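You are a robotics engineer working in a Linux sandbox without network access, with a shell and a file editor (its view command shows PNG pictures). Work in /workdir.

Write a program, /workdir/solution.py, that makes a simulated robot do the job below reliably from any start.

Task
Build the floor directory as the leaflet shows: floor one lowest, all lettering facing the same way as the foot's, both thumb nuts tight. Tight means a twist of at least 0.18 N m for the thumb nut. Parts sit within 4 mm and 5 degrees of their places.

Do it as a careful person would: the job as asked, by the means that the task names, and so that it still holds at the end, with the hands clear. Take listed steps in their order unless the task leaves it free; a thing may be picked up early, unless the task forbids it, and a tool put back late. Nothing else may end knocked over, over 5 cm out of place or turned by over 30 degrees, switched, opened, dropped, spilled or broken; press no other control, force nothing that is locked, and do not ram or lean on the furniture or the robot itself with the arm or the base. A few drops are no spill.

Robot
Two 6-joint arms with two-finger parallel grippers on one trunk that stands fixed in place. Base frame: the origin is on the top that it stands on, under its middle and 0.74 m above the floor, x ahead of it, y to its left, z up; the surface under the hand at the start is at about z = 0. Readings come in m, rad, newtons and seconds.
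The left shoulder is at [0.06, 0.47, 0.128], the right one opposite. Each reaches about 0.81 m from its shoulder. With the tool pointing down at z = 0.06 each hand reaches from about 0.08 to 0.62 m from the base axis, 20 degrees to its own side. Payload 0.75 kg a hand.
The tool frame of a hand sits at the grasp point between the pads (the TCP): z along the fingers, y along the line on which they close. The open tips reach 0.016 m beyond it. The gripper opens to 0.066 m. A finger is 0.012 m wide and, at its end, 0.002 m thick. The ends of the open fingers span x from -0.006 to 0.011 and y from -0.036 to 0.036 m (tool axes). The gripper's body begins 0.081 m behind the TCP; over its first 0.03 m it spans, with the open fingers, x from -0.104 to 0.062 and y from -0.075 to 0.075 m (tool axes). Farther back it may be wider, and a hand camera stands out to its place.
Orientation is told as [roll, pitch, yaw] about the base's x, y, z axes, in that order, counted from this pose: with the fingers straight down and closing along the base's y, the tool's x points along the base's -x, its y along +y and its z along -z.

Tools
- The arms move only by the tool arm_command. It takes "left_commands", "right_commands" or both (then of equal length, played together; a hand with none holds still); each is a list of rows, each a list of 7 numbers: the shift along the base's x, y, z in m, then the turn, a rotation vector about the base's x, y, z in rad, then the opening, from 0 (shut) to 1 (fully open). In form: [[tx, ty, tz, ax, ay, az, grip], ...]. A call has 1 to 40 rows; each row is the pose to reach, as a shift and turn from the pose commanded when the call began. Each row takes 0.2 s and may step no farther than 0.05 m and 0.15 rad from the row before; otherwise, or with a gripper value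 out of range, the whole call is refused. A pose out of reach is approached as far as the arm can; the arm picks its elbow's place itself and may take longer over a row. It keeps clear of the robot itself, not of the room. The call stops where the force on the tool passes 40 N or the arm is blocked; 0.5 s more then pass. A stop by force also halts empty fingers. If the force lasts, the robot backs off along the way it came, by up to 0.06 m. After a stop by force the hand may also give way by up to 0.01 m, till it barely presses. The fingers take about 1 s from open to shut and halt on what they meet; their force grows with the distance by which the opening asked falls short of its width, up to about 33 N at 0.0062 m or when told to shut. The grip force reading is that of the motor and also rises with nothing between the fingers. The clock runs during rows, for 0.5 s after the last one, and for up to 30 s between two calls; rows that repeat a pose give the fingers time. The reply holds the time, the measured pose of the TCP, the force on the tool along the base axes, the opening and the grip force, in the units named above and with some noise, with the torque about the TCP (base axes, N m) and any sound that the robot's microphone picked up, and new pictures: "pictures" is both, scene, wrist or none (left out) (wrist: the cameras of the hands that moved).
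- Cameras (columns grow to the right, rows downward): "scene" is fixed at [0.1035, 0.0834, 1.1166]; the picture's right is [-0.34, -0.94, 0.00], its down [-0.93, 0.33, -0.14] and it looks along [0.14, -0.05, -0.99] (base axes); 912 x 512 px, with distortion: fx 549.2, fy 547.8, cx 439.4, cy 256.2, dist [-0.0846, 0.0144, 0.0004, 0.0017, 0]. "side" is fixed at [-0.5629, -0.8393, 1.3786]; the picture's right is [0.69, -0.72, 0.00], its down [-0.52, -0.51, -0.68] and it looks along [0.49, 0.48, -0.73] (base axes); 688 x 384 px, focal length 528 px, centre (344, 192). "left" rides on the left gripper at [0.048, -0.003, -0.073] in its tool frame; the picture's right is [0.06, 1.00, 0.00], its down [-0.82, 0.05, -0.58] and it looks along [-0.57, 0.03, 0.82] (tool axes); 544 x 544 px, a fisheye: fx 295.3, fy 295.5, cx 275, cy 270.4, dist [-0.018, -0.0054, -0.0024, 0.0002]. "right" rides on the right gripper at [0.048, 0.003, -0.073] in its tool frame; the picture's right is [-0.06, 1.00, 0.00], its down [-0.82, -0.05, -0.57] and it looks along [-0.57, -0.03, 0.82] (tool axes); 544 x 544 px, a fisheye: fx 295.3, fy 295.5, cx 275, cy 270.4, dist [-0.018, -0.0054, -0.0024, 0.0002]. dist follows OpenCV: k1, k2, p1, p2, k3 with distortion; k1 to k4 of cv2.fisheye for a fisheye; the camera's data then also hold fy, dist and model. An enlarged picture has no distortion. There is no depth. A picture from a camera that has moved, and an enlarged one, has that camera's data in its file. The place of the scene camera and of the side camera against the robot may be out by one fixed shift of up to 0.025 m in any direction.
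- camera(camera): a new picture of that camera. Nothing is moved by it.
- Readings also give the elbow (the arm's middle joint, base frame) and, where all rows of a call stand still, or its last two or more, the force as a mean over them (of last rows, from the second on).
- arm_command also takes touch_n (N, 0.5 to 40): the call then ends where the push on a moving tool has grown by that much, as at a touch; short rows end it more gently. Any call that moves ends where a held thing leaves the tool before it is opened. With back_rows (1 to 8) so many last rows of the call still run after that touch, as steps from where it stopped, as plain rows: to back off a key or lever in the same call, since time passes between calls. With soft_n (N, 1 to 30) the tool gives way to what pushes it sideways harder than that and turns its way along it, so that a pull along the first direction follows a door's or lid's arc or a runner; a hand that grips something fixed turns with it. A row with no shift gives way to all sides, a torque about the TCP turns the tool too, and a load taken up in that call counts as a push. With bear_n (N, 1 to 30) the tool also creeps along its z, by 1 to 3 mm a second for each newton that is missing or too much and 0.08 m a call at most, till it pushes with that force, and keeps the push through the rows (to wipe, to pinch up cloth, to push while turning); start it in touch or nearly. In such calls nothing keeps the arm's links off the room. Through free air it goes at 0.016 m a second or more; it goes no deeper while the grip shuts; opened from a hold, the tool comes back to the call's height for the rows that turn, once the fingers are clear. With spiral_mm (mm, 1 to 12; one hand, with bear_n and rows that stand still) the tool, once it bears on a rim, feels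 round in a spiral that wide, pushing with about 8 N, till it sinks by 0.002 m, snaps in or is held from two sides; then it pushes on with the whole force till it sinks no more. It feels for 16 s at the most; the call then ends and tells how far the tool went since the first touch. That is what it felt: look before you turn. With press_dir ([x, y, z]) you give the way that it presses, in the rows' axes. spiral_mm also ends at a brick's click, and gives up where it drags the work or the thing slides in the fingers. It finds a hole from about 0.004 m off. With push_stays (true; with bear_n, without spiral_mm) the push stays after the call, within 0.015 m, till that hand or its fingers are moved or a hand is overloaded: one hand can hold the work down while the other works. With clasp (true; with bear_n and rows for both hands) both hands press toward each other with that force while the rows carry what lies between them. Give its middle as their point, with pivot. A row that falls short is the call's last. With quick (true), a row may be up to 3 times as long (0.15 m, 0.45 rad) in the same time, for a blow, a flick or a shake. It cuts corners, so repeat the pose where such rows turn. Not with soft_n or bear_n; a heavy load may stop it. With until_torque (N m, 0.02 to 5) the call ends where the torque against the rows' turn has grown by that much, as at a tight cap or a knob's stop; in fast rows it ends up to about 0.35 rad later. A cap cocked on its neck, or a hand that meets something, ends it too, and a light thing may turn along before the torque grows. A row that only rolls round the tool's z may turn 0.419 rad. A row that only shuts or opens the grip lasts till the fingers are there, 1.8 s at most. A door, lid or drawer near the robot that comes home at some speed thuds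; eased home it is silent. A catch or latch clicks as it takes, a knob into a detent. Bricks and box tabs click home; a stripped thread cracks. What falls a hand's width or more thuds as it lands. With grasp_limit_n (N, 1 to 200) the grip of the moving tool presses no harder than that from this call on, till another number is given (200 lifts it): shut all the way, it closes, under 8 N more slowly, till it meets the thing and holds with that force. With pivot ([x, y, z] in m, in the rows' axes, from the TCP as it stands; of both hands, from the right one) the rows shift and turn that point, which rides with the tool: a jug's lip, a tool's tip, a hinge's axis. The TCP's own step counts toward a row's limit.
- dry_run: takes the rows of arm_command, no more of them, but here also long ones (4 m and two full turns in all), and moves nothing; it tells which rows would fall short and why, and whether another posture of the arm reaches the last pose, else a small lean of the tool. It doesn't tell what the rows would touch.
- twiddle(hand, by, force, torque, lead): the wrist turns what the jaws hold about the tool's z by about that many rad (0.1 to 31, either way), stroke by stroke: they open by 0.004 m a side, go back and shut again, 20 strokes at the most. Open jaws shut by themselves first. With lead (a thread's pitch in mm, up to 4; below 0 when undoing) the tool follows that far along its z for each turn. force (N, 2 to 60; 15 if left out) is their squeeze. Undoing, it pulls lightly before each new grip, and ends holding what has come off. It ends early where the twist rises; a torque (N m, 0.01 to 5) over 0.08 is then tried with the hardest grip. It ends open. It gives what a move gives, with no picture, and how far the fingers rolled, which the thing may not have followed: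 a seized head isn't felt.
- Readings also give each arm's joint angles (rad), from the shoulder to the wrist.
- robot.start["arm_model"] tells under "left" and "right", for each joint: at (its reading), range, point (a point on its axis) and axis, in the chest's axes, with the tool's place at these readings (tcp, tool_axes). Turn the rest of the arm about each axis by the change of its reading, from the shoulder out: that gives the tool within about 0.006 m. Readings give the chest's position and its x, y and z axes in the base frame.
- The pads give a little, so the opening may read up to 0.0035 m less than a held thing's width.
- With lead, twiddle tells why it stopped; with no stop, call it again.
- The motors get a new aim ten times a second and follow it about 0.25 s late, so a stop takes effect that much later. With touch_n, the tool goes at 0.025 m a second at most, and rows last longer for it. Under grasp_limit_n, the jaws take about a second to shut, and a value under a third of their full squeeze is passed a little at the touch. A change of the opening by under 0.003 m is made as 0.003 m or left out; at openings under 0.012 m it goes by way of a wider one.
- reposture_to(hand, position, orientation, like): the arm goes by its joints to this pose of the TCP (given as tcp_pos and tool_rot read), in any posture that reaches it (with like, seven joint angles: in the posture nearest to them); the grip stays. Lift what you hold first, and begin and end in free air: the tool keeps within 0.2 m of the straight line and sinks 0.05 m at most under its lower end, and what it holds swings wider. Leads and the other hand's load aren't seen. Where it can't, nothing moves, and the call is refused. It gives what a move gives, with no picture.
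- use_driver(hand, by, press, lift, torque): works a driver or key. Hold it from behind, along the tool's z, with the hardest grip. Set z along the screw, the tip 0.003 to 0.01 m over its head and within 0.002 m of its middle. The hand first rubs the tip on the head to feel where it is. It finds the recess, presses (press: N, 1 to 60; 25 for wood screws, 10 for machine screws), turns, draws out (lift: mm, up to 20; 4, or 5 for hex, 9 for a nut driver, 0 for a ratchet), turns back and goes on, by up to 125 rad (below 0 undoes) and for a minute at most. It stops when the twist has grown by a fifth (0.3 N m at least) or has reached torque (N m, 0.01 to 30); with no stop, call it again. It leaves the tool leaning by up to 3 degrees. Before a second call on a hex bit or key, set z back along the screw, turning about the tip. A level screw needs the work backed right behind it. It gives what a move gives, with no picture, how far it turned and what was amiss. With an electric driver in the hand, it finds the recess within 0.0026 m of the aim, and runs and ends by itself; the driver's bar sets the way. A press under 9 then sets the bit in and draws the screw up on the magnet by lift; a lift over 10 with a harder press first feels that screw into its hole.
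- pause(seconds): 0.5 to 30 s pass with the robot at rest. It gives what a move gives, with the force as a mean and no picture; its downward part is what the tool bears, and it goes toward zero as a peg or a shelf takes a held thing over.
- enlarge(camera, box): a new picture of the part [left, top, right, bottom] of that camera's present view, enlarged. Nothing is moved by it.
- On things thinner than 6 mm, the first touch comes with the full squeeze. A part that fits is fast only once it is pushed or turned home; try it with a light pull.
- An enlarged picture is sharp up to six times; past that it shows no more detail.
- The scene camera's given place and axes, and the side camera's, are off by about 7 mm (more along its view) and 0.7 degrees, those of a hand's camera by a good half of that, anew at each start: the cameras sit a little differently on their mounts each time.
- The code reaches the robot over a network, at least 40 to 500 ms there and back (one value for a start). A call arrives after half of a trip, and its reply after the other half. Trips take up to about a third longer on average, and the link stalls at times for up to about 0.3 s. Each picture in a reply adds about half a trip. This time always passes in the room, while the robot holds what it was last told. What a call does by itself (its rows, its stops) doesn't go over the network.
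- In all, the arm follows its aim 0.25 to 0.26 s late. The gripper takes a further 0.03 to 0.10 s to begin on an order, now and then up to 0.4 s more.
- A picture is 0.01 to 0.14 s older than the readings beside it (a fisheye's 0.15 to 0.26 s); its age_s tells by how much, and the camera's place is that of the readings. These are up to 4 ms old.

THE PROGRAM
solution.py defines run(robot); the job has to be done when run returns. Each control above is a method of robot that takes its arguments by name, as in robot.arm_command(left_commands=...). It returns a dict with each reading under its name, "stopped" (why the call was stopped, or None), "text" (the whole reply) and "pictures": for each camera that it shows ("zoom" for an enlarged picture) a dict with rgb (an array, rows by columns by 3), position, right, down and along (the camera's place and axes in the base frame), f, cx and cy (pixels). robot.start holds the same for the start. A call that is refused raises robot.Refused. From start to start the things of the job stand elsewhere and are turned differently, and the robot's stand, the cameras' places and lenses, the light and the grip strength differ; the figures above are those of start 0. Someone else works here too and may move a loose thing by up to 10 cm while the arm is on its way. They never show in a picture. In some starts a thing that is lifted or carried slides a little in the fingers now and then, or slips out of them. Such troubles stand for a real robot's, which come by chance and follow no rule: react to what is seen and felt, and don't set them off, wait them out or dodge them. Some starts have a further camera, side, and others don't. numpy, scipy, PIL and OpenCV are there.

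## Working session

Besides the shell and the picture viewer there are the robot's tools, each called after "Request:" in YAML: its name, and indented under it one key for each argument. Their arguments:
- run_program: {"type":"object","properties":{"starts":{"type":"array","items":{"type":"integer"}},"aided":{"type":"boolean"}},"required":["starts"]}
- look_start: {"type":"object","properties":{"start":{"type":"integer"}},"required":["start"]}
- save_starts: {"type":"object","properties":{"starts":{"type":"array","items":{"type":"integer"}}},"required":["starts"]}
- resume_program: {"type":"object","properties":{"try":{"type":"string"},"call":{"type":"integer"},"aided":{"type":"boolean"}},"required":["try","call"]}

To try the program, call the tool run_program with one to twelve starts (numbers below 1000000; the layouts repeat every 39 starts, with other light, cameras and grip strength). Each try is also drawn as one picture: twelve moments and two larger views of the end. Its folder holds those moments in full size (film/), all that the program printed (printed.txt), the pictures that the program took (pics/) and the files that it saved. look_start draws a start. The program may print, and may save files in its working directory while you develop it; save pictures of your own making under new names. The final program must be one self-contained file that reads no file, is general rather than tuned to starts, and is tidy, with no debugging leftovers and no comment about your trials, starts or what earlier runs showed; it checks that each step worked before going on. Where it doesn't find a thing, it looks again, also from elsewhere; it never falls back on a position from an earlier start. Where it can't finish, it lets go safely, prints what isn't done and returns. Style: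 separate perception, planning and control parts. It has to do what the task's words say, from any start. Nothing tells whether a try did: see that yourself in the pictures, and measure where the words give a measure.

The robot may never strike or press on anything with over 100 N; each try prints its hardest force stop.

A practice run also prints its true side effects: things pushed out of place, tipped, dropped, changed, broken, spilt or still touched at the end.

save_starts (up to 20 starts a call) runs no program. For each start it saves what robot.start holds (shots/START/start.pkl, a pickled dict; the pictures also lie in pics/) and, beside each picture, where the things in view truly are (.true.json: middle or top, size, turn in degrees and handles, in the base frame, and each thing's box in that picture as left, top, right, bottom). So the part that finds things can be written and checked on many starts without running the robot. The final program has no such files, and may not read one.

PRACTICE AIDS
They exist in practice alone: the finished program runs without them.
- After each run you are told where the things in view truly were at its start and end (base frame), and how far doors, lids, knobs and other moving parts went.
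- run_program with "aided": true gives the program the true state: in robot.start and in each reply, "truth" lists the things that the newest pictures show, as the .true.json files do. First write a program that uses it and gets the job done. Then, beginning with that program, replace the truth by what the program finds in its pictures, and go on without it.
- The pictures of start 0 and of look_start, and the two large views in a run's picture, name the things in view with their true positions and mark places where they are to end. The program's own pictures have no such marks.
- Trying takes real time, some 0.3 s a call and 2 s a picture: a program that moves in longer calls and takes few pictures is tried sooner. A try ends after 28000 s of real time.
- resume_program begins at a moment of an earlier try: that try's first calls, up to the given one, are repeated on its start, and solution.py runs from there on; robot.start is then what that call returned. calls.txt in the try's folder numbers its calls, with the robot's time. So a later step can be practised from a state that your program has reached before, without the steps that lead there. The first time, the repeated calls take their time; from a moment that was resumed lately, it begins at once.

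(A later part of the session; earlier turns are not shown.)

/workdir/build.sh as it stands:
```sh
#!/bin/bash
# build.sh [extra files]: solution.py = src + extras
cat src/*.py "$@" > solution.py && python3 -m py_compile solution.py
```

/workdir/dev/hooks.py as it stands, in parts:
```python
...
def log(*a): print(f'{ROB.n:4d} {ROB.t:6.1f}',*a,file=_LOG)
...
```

Request:
run_program:
  starts: [4017,4018]

```text
start 4017: the program ran to its end; ended at 895 s after 516 calls; force stops 0; side effects: none; picture: runs/040_start4017/film.png
truly, at the start (base frame, m): grooved post middle [0.367, -0.211, 0.123], turned -166.0 degrees; grooved post middle [0.384, -0.279, 0.123], turned -76.0 degrees; top rail middle [0.224, -0.096, 0.01], turned -97.0 degrees; floor slat middle [0.334, 0.388, 0.019], turned -80.0 degrees; floor slat middle [0.246, 0.373, 0.019], turned -80.0 degrees; floor slat middle [0.394, 0.398, 0.019], turned -80.0 degrees; floor slat middle [0.275, 0.378, 0.019], turned -80.0 degrees; floor slat middle [0.216, 0.368, 0.019], turned -80.0 degrees; floor slat middle [0.364, 0.393, 0.019], turned -80.0 degrees; floor slat middle [0.305, 0.383, 0.019], turned -80.0 degrees; welcome plate middle [0.423, 0.403, 0.029], turned -80.0 degrees; thumb nut middle [0.5, -0.082, 0.009], turned -103.0 degrees; thumb nut middle [0.08, -0.247, 0.009], turned 61.0 degrees; slat holder middle [0.32, 0.385, 0.007], turned -80.0 degrees; post holder middle [0.376, -0.245, 0.015], turned -76.0 degrees; sign foot middle [0.33, 0.03, 0.018], turned -90.0 degrees
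truly, at the end (base frame, m): grooved post middle [0.33, -0.078, 0.125], turned 90.0 degrees; grooved post middle [0.33, 0.139, 0.125], turned -90.0 degrees; top rail middle [0.33, 0.031, 0.23], turned -90.0 degrees; floor slat middle [0.33, 0.029, 0.049], turned -90.0 degrees; floor slat middle [0.33, 0.029, 0.075], turned -90.0 degrees; floor slat middle [0.33, 0.03, 0.101], turned -90.0 degrees; floor slat middle [0.33, 0.029, 0.127], turned -90.0 degrees; floor slat middle [0.33, 0.031, 0.153], turned -90.0 degrees; floor slat middle [0.33, 0.032, 0.179], turned -90.0 degrees; floor slat middle [0.33, 0.032, 0.205], turned -90.0 degrees; welcome plate middle [0.421, 0.402, 0.029], turned -80.0 degrees; thumb nut middle [0.5, -0.082, 0.009], turned -103.0 degrees; thumb nut middle [0.08, -0.247, 0.009], turned 61.0 degrees; sign foot middle [0.33, 0.03, 0.018], turned -90.0 degrees; post holder middle [0.376, -0.245, 0.015], turned -76.0 degrees; leaflet middle [0.652, 0.025, 0.133], turned -92.0 degrees
retry blue; retry blue; Trying the step 'blue' again: out of the left arm's reach.
; recover out of the left arm's reach 332 done ['rail'] 516 895

start 4018: the program ran to its end; ended at 740 s after 455 calls; force stops 0; side effects: none; picture: runs/040_start4018/film.png
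truly, at the start (base frame, m): grooved post middle [0.272, -0.245, 0.123], turned -180.0 degrees; grooved post middle [0.273, -0.315, 0.123], turned -90.0 degrees; top rail middle [0.403, -0.215, 0.01], turned -106.0 degrees; floor slat middle [0.28, 0.288, 0.019], turned -79.0 degrees; floor slat middle [0.192, 0.27, 0.019], turned -79.0 degrees; floor slat middle [0.339, 0.3, 0.019], turned -79.0 degrees; floor slat middle [0.222, 0.276, 0.019], turned -79.0 degrees; floor slat middle [0.163, 0.264, 0.019], turned -79.0 degrees; floor slat middle [0.31, 0.294, 0.019], turned -79.0 degrees; floor slat middle [0.251, 0.282, 0.019], turned -79.0 degrees; welcome plate middle [0.369, 0.306, 0.029], turned -79.0 degrees; thumb nut middle [0.116, -0.229, 0.009], turned 51.0 degrees; thumb nut middle [0.352, -0.41, 0.009], turned -15.0 degrees; slat holder middle [0.266, 0.285, 0.007], turned -79.0 degrees; sign foot middle [0.28, -0.02, 0.018], turned -90.0 degrees; post holder middle [0.272, -0.28, 0.015], turned -90.0 degrees
truly, at the end (base frame, m): grooved post middle [0.28, -0.128, 0.125], turned 90.0 degrees; grooved post middle [0.28, 0.088, 0.125], turned -90.0 degrees; top rail middle [0.281, -0.021, 0.23], turned 90.0 degrees; floor slat middle [0.28, -0.02, 0.049], turned -90.0 degrees; floor slat middle [0.28, -0.021, 0.075], turned -90.0 degrees; floor slat middle [0.28, -0.019, 0.101], turned -90.0 degrees; floor slat middle [0.28, -0.019, 0.127], turned -90.0 degrees; floor slat middle [0.28, -0.02, 0.153], turned -90.0 degrees; floor slat middle [0.28, -0.021, 0.179], turned -90.0 degrees; floor slat middle [0.28, -0.02, 0.205], turned -90.0 degrees; welcome plate middle [0.367, 0.306, 0.029], turned -79.0 degrees; thumb nut middle [0.116, -0.229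, 0.009], turned 51.0 degrees; thumb nut middle [0.352, -0.41, 0.009], turned -15.0 degrees; sign foot middle [0.28, -0.02, 0.018], turned -90.0 degrees; leaflet middle [0.579, -0.015, 0.133], turned -91.0 degrees; post holder middle [0.272, -0.28, 0.015], turned -90.0 degrees
Trying the step 'second post' again: no free way for the left arm.
; recover no free way for the left arm 88 done ['rail'] 455 740
```

```bash
cd /workdir; sed -n '/STEP blue/,/RECOVERED/p' runs/040_start4017/log.txt | sed -n '/BROUGHT/,$p' | grep -v -E "ink|worst|CHECKP" | cut -c6-175 | head -75; grep -B6 -A3 "TROUBLE" runs/040_start4018/log.txt | grep -v " fit " | cut -c1-220
```

```text
 491.9 BROUGHT ('left', -1)
 491.9   fit scene foot        n=380 m=0.88 |x|=0.8 [-0.  -0.2  0.6] [-0.2  0.1  0. ]
 491.9   fit scene holder      n= 60 m=0.95 |x|=0.1 [-0.1 -0.1  0.2] [ 0. -0. -0.]
 491.9   fit scene rail        n= 96 m=0.79 |x|=0.3 [ 0.2  0.2 -0.6] [-0.  0. -0.]
 491.9   fit scene first nut   n= 13 m=1.00 |x|=0.3 [ 0.5 -0.1 -0.1] [-0. -0.  0.]
 491.9   fit scene second nut  n=  0 m=0.00 |x|=0.0 [0. 0. 0.] [0. 0. 0.]
 491.9   fit scene rack        n=269 m=0.81 |x|=1.1 [ 0.  -0.3 -0.1] [ 0.  0. -0.]
 497.1  travel left [325.   24.7 276.4] err [-0.6 -0.5  5.3]
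 499.2  travel right [ 198.4 -111.3  279.4] err [ 0.2  0.6 -0.2]
 499.2   fit right second post n=232 m=0.81 |x|=0.4 [-0.5  0.4 -0.1] [-0.  -0.1 -0. ]
 499.2   fit right first post  n=228 m=0.86 |x|=0.8 [-0.2 -0.2  0.3] [0.2 0.  0.2]
 499.2   fit right blue        n=136 m=0.85 |x|=1.0 [-2.4  0.2  0.1] [ 1.  -0.3  0.2]
 499.2   fit left  second post n=  0 m=0.00 |x|=0.0 [0. 0. 0.] [0. 0. 0.]
 499.2   fit left  first post  n= 43 m=0.91 |x|=0.4 [ 0.  -0.5  0. ] [ 0.  0. -0.]
 499.2   fit left  blue        n=151 m=0.99 |x|=0.6 [0.2 0.1 0.5] [-0.2  0.  -0.1]
 499.2  measured [ -2.6   1.2 255.6] [33.3  0.  -0.3] sd [ 0.9  0.7  0.7 16.4  4.6  3.1] pad[10.3 -0.1 12.4] z[0.2, -0.01, -0.98] x[-1.0, -0.0, -0.2]
 499.2   fit right blue        n=135 m=0.87 |x|=1.1 [0.5 0.4 0.2] [ 0.5 -0.   0.1]
 506.0  hover True [ 0.3  0.5 -0.4  0.3  0.6 -1.4] F [ 0.5 -1.2 -5.1]
 506.0   fit right second post n=237 m=0.89 |x|=0.4 [-0.4  0.  -0.2] [-0.1 -0.1 -0.1]
 506.0   fit right first post  n=226 m=0.82 |x|=0.4 [ 0.1 -0.2  0.1] [0.  0.1 0.1]
 506.0   fit right blue        n=139 m=0.86 |x|=1.0 [-0.7 -0.1 -0.4] [0.3 0.  0.1]
 506.0   fit left  second post n=  0 m=0.00 |x|=0.0 [0. 0. 0.] [0. 0. 0.]
 506.0   fit left  first post  n= 39 m=0.92 |x|=0.2 [-0.1 -0.1  0. ] [-0. -0. -0.]
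 506.0   fit left  blue        n=151 m=0.99 |x|=0.5 [0.1 0.1 0.4] [-0.  0.  0.]
 506.0  measured [ -0.7   1.8 245.4] [33.1  0.2  0.1] sd [ 0.7  0.6  0.6 12.5  3.4  2.8] pad[10.2 -0.2 12.4] z[0.2, -0.02, -0.98] x[-1.0, -0.0, -0.2]
 512.5  travel right [ 431.7 -123.8  326.1] err [-0.9 -0.1  3.3]
 512.5   fit right second post n=187 m=0.82 |x|=0.8 [-0.3 -0.1  1.2] [-0.1  0.  -0.1]
 512.5   fit right first post  n=225 m=0.91 |x|=1.2 [1.2 0.1 0.2] [-0.  0. -0.]
 512.5   fit right blue        n=137 m=0.93 |x|=0.9 [ 0.9 -0.2  0.1] [-0.1 -0.  -0.1]
 512.5   fit left  second post n=  0 m=0.00 |x|=0.0 [0. 0. 0.] [0. 0. 0.]
 512.5   fit left  first post  n= 43 m=0.86 |x|=0.2 [-0.1 -0.1 -0.1] [-0. -0. -0.]
 512.5   fit left  blue        n=151 m=0.99 |x|=0.3 [-0.   0.1  0.2] [-0.  0.  0.]
 512.5  measured [  0.1   1.4 248.7] [33.1 -0.2  0. ] sd [ 0.6  0.5  0.5 11.9  2.7  2.5] pad[ 9.9 -0.1 12.1] z[0.2, -0.02, -0.98] x[-1.0, -0.0, -0.2]
 518.7  travel right [ 199.4 -111.9  280.8] err [-1.5 -0.1 -2. ]
 526.3  hover True [ 0.2  0.1 -0.6  0.2  0.3 -0.6] F [-0.5  1.1  0.2]
 527.8  slide [1.1 0.5 1.8] [ 0.2 -0.  -0.2] F [ 2.5 -8.4  4.7]
 529.1  slide [0.9 0.6 3.6] [ 0.1 -0.2 -0.1] F [ 2.  -7.9  1.7]
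 530.6  slide [-0.1  1.4  1.3] [ 0.4 -0.5  0. ] F [  5.6 -11.1   2.4]
 534.8  slide [1.1 0.7 6.8] [ 0.4 -0.9  0.4] F [-6.2 10.  -4. ]
 540.5  slide [ 0.9 -0.9  7.3] [ 0.6 -0.9 -0.4] F [-10.5  13.1  -5. ]
 540.5   fit right second post n=205 m=0.79 |x|=0.6 [-0.1  0.7 -0.4] [ 0.1 -0.1  0.1]
 540.5   fit right first post  n=224 m=0.83 |x|=0.6 [ 0.3 -0.3  0.3] [ 0.  -0.1  0.1]
 540.5   fit right blue        n=134 m=0.93 |x|=1.6 [ 2.4  0.1 -1.5] [-0.4 -4.4  0.8]
 540.5   fit left  second post n=  0 m=0.00 |x|=0.0 [0. 0. 0.] [0. 0. 0.]
 540.5   fit left  first post  n= 50 m=0.86 |x|=1.0 [-0.2 -0.6  0.4] [ 0.1 -0.   0.1]
 540.5   fit left  blue        n=157 m=0.94 |x|=1.9 [ 0.8 -0.5  1.4] [-0.2  0.  -1. ]
 540.5  measured [  4.4  -1.7 210.7] [ 0.2 -5.3 -0.6] sd [ 0.7  0.9  0.5 29.   4.1  3.5] pad[ 7.7 -0.1 12.3] z[0.12, -0.02, -0.99] x[-1.0, -0.0, -0.1]
 540.5  off [ 4.8 -0.7 -3.9  3.9 -2.8 15.3]
 540.5 WITHDRAW
 543.6  slide [-1.  -0.5  1.6] [-0.  -0.2  0. ] F [-8.7 11.6 -7.7]
 546.7   fit right second post n=222 m=0.82 |x|=0.5 [-0.2  0.5 -0.3] [ 0.  -0.1  0.1]
 546.7   fit right first post  n=228 m=0.80 |x|=0.5 [ 0.4 -0.3 -0.2] [0. 0. 0.]
 546.7   fit right blue        n=137 m=0.82 |x|=0.8 [-0.2 -0.3  0.4] [0.8 0.4 1. ]
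 546.7   fit left  second post n=  7 m=0.57 |x|=0.3 [ 0.2  0.3 -0. ] [ 0. -0. -0.]
 546.7   fit left  first post  n= 30 m=0.93 |x|=0.2 [-0.1  0.2 -0. ] [-0. -0. -0.]
 546.7   fit left  blue        n=157 m=0.98 |x|=1.5 [ 0.3  0.4 -0.1] [-0.3 -0.2 -0.7]
 546.7  measured [ -0.7   1.6 261.1] [33.4 -0.3  0.5] sd [ 0.9  0.8  0.7 24.7  4.5  3.3] pad[ 7.4 -0.2 11.9] z[0.12, -0.02, -0.99] x[-1.0, -0.0, -0.1]
 546.7   fit right blue        n=133 m=0.84 |x|=1.6 [-1.7  0.9 -0.3] [ 0.5 -0.1 -0. ]
 549.2  hover True [ 0.6 -0.  -0.5  0.6  0.2  0.8] F [ 1.4 -7.5  5.2]
 549.2   fit right second post n=220 m=0.80 |x|=0.4 [-0.2  0.3 -0.2] [-0.  -0.1  0.1]
 549.2   fit right first post  n=229 m=0.80 |x|=0.4 [ 0.3 -0.2 -0.1] [ 0.1 -0.  -0. ]
 549.2   fit right blue        n=137 m=0.85 |x|=2.0 [-1.8  0.1 -0.4] [ 0.1 -0.   0. ]
 549.2   fit left  second post n=  0 m=0.00 |x|=0.0 [0. 0. 0.] [0. 0. 0.]
 549.2   fit left  first post  n= 35 m=0.86 |x|=0.4 [ 0.  -0.2 -0.1] [-0.1 -0.1 -0. ]
 549.2   fit left  blue        n=156 m=0.97 |x|=0.2 [-0.  -0.   0.1] [ 0.  0. -0.]
 549.2  measured [ -0.8   1.2 246.1] [33.  -0.3  0.3] sd [ 0.7  0.6  0.6 15.9  3.3  2.8] pad[ 8.9 -0.4 11.9] z[0.12, -0.03, -0.99] x[-1.0, -0.0, -0.1]
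 555.6  travel right [ 441.  -139.9  278.9] err [-1.4  1.1  0.4]
 555.6   fit right second post n=239 m=0.78 |x|=0.8 [-0.5  0.6  0.6] [ 0.2  0.2 -0.2]
 555.6   fit right first post  n=233 m=0.88 |x|=0.6 [-0.2  0.3  0.4] [-0.  0.  0.]
 555.6   fit right blue        n=127 m=0.88 |x|=1.2 [ 0.6 -0.4 -0.5] [-0.6  0.  -0.2]
 555.6   fit left  second post n=  0 m=0.00 |x|=0.0 [0. 0. 0.] [0. 0. 0.]
 555.6   fit left  first post  n= 35 m=0.80 |x|=0.3 [-0.  -0.2 -0.2] [-0.1 -0.  -0. ]
 555.6   fit left  blue        n=156 m=0.97 |x|=0.2 [-0.1 -0.   0.1] [-0.  0.  0.]
 555.6  measured [ -1.2   1.5 244.9] [32.4 -0.3  0.2] sd [ 0.6  0.5  0.5 14.   2.9  2.5] pad[ 8.6 -0.2 12. ] z[0.12, -0.02, -0.99] x[-1.0, -0.0, -0.1]
 562.0  travel right [ 196.2 -112.9  281.6] err [ 1.3 -0.2 -0.4]
  88  146.3  travel right [237.6  45.3 248.8] err [0.1 0.7 6.5]
  88  146.3 TROUBLE no free way for the left arm ['persist', 'fit', 'work', 'post_watcher', 'watch', 'watch', 'travel']
  88  146.3 TROUBLE no free way for the left arm ['persist', 'fit', 'work', 'post_watcher', 'park', 'go', 'travel']
  88  146.3 RECOVER []
  88  146.3 CHECKPOINT trouble real 179
```

```bash
cd /workdir; python3 - <<'E'
import glob,re
tot=0
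for d in sorted(glob.glob('runs/03[3-7]_*')+glob.glob('runs/040_*')):
    L=[l for l in open(d+'/log.txt') if ' fit ' not in l]; step=None; out=[]
    for i,l in enumerate(L):
        m=re.search(r'STEP (.*)',l)
        if m: step=m[1]; tot+=step in 'red orange yellow green blue purple grey'.split()
        if 'WITHDRAW' in l:
            p=L[i-1]; out.append(step+(':'+re.sub(r'\s+',' ',p[p.index('['):].strip()) if ' off ' in p else ':'+p.split()[2]))
    if out: print(d[5:],'; '.join(out))
print(tot,'slats')
E
```

```text
033_start195 rail:[-0.1 1.4 12.6 1. -0.1 -8.9]
033_start198 blue:[ 6.6 0.5 -15.7 3.2 -1.6 21.6]; rail:[ -0.2 -0.2 11.9 0.9 0.5 -10. ]; rail:[-0.8 -0.2 -9.8 0.2 -1. 11.1]
035_start197 second post:[-4.6 -0.1 1.3]; second post:[-5.1 -0.1 1.3]; plate:slide
035_start199 second post:[-4.6 -0. 0.6]; second post:slide; second post:slide; blue:[ 2.7 -1.3 -5.3 1.7 -3.1 15.1]
035_start200 second nut:slide
035_start205 rail:[ 0.1 -0.2 -9.5 -1. 0.2 12.4]
036_start203 green:[ 5.4 -2.7 0.1 5.4 -2.8 2.6]; green:[ 5.5 -2.9 1. 5.5 -2.9 2.3]; second nut:slide; plate:slide
036_start206 green:[ 2.9 -2.4 -4.9 2. -4.5 14.5]; plate:slide
036_start207 rail:[-0.1 -0.1 -8.4 0.2 1. 1.5]
036_start209 rail:[-1.3 0.1 12.4 -1.3 2. 12. ]; rail:[-0.7 1.1 12. 0.3 0.6 -8.8]; rail:[-0.4 1.1 11.2 0.5 -0.6 -7.6]; rail:[-2.4 -0.2 12.2 -2.4 -0.4 12.5]; rail:slide; rail:[-0.8 1.1 13. 0.1 -0.3 -7. ]; rail:[-0.1 1. 12.9 0.6 0.8 -4.4]; rail:[ 0.7 0.5 13.2 1.4 0.9 -3.6]
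037_start209 plate:slide
037_start229 green:[-6.5 -2.2 1.3 -6.5 -2.4 2.7]; purple:[-0.2 0.7 -4.5 -0.2 0.2 -7.3]
037_start233 green:[ 3.5 1.5 -11.6 1.7 -0.6 15.6]
040_start4017 blue:[ 4.8 -0.7 -3.9 3.9 -2.8 15.3]; blue:[ 3.9 -1. -3.9 3. -4.2 15.8]
231 slats
```

```bash
cd /workdir; sed -n '/^class SlatMating/,/^class RailMating/p;/^class Mating/,/^class PostMating/p' src/j_mate.py; cat src/k_control.py | sed -n '/def line/,/def grip/p'
```

```text
class Mating:
    """How a part goes to its place. A variant is one way to do it; path(variant) gives the part's poses from
    the hover to the seat in the foot's frame, and unfit(grasp) the hardship of doing it with a grasp."""

    RETREAT, LEAST = 0.05, 0.002

    def __init__(self, world, thing):
        self.world, self.thing, self.foot = world, thing, world.thing("foot")

    def built(self):
        return self.world.riders(self.foot)

    def posts(self):
        return sorted((thing for thing in self.built() if thing.shape is POST), key=lambda post: post.local[0, 3])

    def anchor(self, variant):
        """The foot's frame, shifted and turned to fit the tops of the posts, which have some play."""
        tops = [apply(post.local, POST_LENGTH * EZ) for post in self.posts()]
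        (x, y, z), (dx, dy, _) = (tops[0] + tops[1]) / 2, tops[1] - tops[0]
        return self.foot.pose @ flat_pose(x, y, np.arctan2(dy, dx), z - POST_TOP)

    def entered(self, variant):
        """The part's pose on the foot once it is in and let go."""
        return inverse(self.foot.pose) @ self.anchor(variant) @ self.seat(variant)

    def tools(self, variant, grasp):
        anchor = self.anchor(variant)
        tools = [anchor @ pose @ grasp.pose for pose in self.path(variant)]
        return tools + [self.retreat(tools[-1])]

    def retreat(self, tool):
        return backed(tool, self.RETREAT)

    def options(self, hand, grasps):
        """For each grasp, the least hardship of the mating, and the variant that has it."""
        rooms = functools.lru_cache(None)(
            lambda width: Room(self.world, hand, open_gap(width), self.built(), [self.thing], alone=True))
        options = []
        for grasp in grasps:
            unfit = self.unfit(grasp)
            costs = [unfit + rooms(grasp.width).cost(self.tools(variant, grasp), self.LEAST) if unfit < np.inf else unfit
                     for variant in self.variants]
            options.append((min(costs), self.variants[int(np.argmin(costs))]))
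        return options

    def easiest(self):
        """The hand, the grasp and the variant with which the part is best taken hold of in its place."""
        grasps = GRASPS[self.thing.shape]
        options = [(cost + grasp.cost, hand, grasp, variant) for hand in HANDS
                   for (cost, variant), grasp in zip(self.options(hand, grasps), grasps)]
        return min(options, key=lambda option: option[0])[1:]


class PostMating(Mating):
class SlatMating(Mating):
    """A slat is rolled so that its lower edge finds the grooves, rolled back, and lowered onto the stack."""

    ROLL, INSET, LEAST = 33 * DEG, 0.0033, 0.003

    def __init__(self, world, thing, floor):
        super().__init__(world, thing)
        self.floor, self.variants = floor, [-1, 1]

    def seat(self, variant=None):
        return shift(z=FOOT_TOP + self.floor * SLAT_HEIGHT)

    def stage(self, side, roll, inset, depth):
        upright = shift(0, side * (GROOVE_HALF - THICKNESS / 2 - inset), POST_TOP - depth)
        return pivoted(upright, side * THICKNESS / 2 * EY, -side * roll * EX)

    def path(self, variant):
        heights = np.arange(self.seat()[2, 3], POST_TOP, 0.026)[::-1]
        return [self.stage(variant, self.ROLL, self.INSET, depth) for depth in (-0.04, 0)] + [shift(z=z) for z in heights]

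    def retreat(self, tool):
        return raised(tool, POST_TOP + 0.045 - tool[2, 3])

    def unfit(self, grasp):
        pad = apply(grasp.pose, PAD)
        return (pad[0] / 0.03) ** 2 if grasp.width == THICKNESS and grasp.pose[2, 2] < 0 and abs(pad[0]) < 0.06 else np.inf


class RailMating(Mating):
    def line(self, *tools, pace=0.5, free=True, rest=2):
        """Move the tool in straight lines through these true poses."""
        path = []
        for a, b in zip((self.tool.pose,) + tools, tools):
            count = 1 + int(norm(difference(b, a) * (1, 1, 1, 0.2, 0.2, 0.2)) / 0.01)
            path += [self.joints_at(between(a, b, k / count)) for k in range(1, count + 1)]
        self.follow(path, pace, free, rest)

    def miss(self, tool, points):
        """How far points that ride with the tool lie from where they would at this pose of it."""
        return apply(self.tool.pose, points) - apply(tool, points)

    def settle(self, tool, points, across=0.001, height=0.002, tries=4):
        """Move to a pose until points that ride with the tool are there, in plan and in height."""
        for _ in range(tries):
            self.regain_aim()
            self.line(tool)
            miss = self.miss(tool, points)
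            if np.linalg.norm(miss[:, :2], axis=1).max() < across and np.abs(miss[:, 2]).max() < height:
                return True
        return False

    def grip(self, opening, force=FIRM_GRIP):
```

```bash
cd /workdir && ./build.sh && cmp solution.py dev/final_038.py && echo SAME && wc solution.py && ls
```

```text
SAME
  3102  17769 153849 solution.py
__pycache__
b.sh
build.sh
dev
err.pkl
exp
layouts.pkl
mk.sh
mont.py
pics
runs
shots
solution.py
src
src_bak_022
src_bak_028
src_bak_032
src_bak_034
src_bak_037
src_bak_038
start0
v
```

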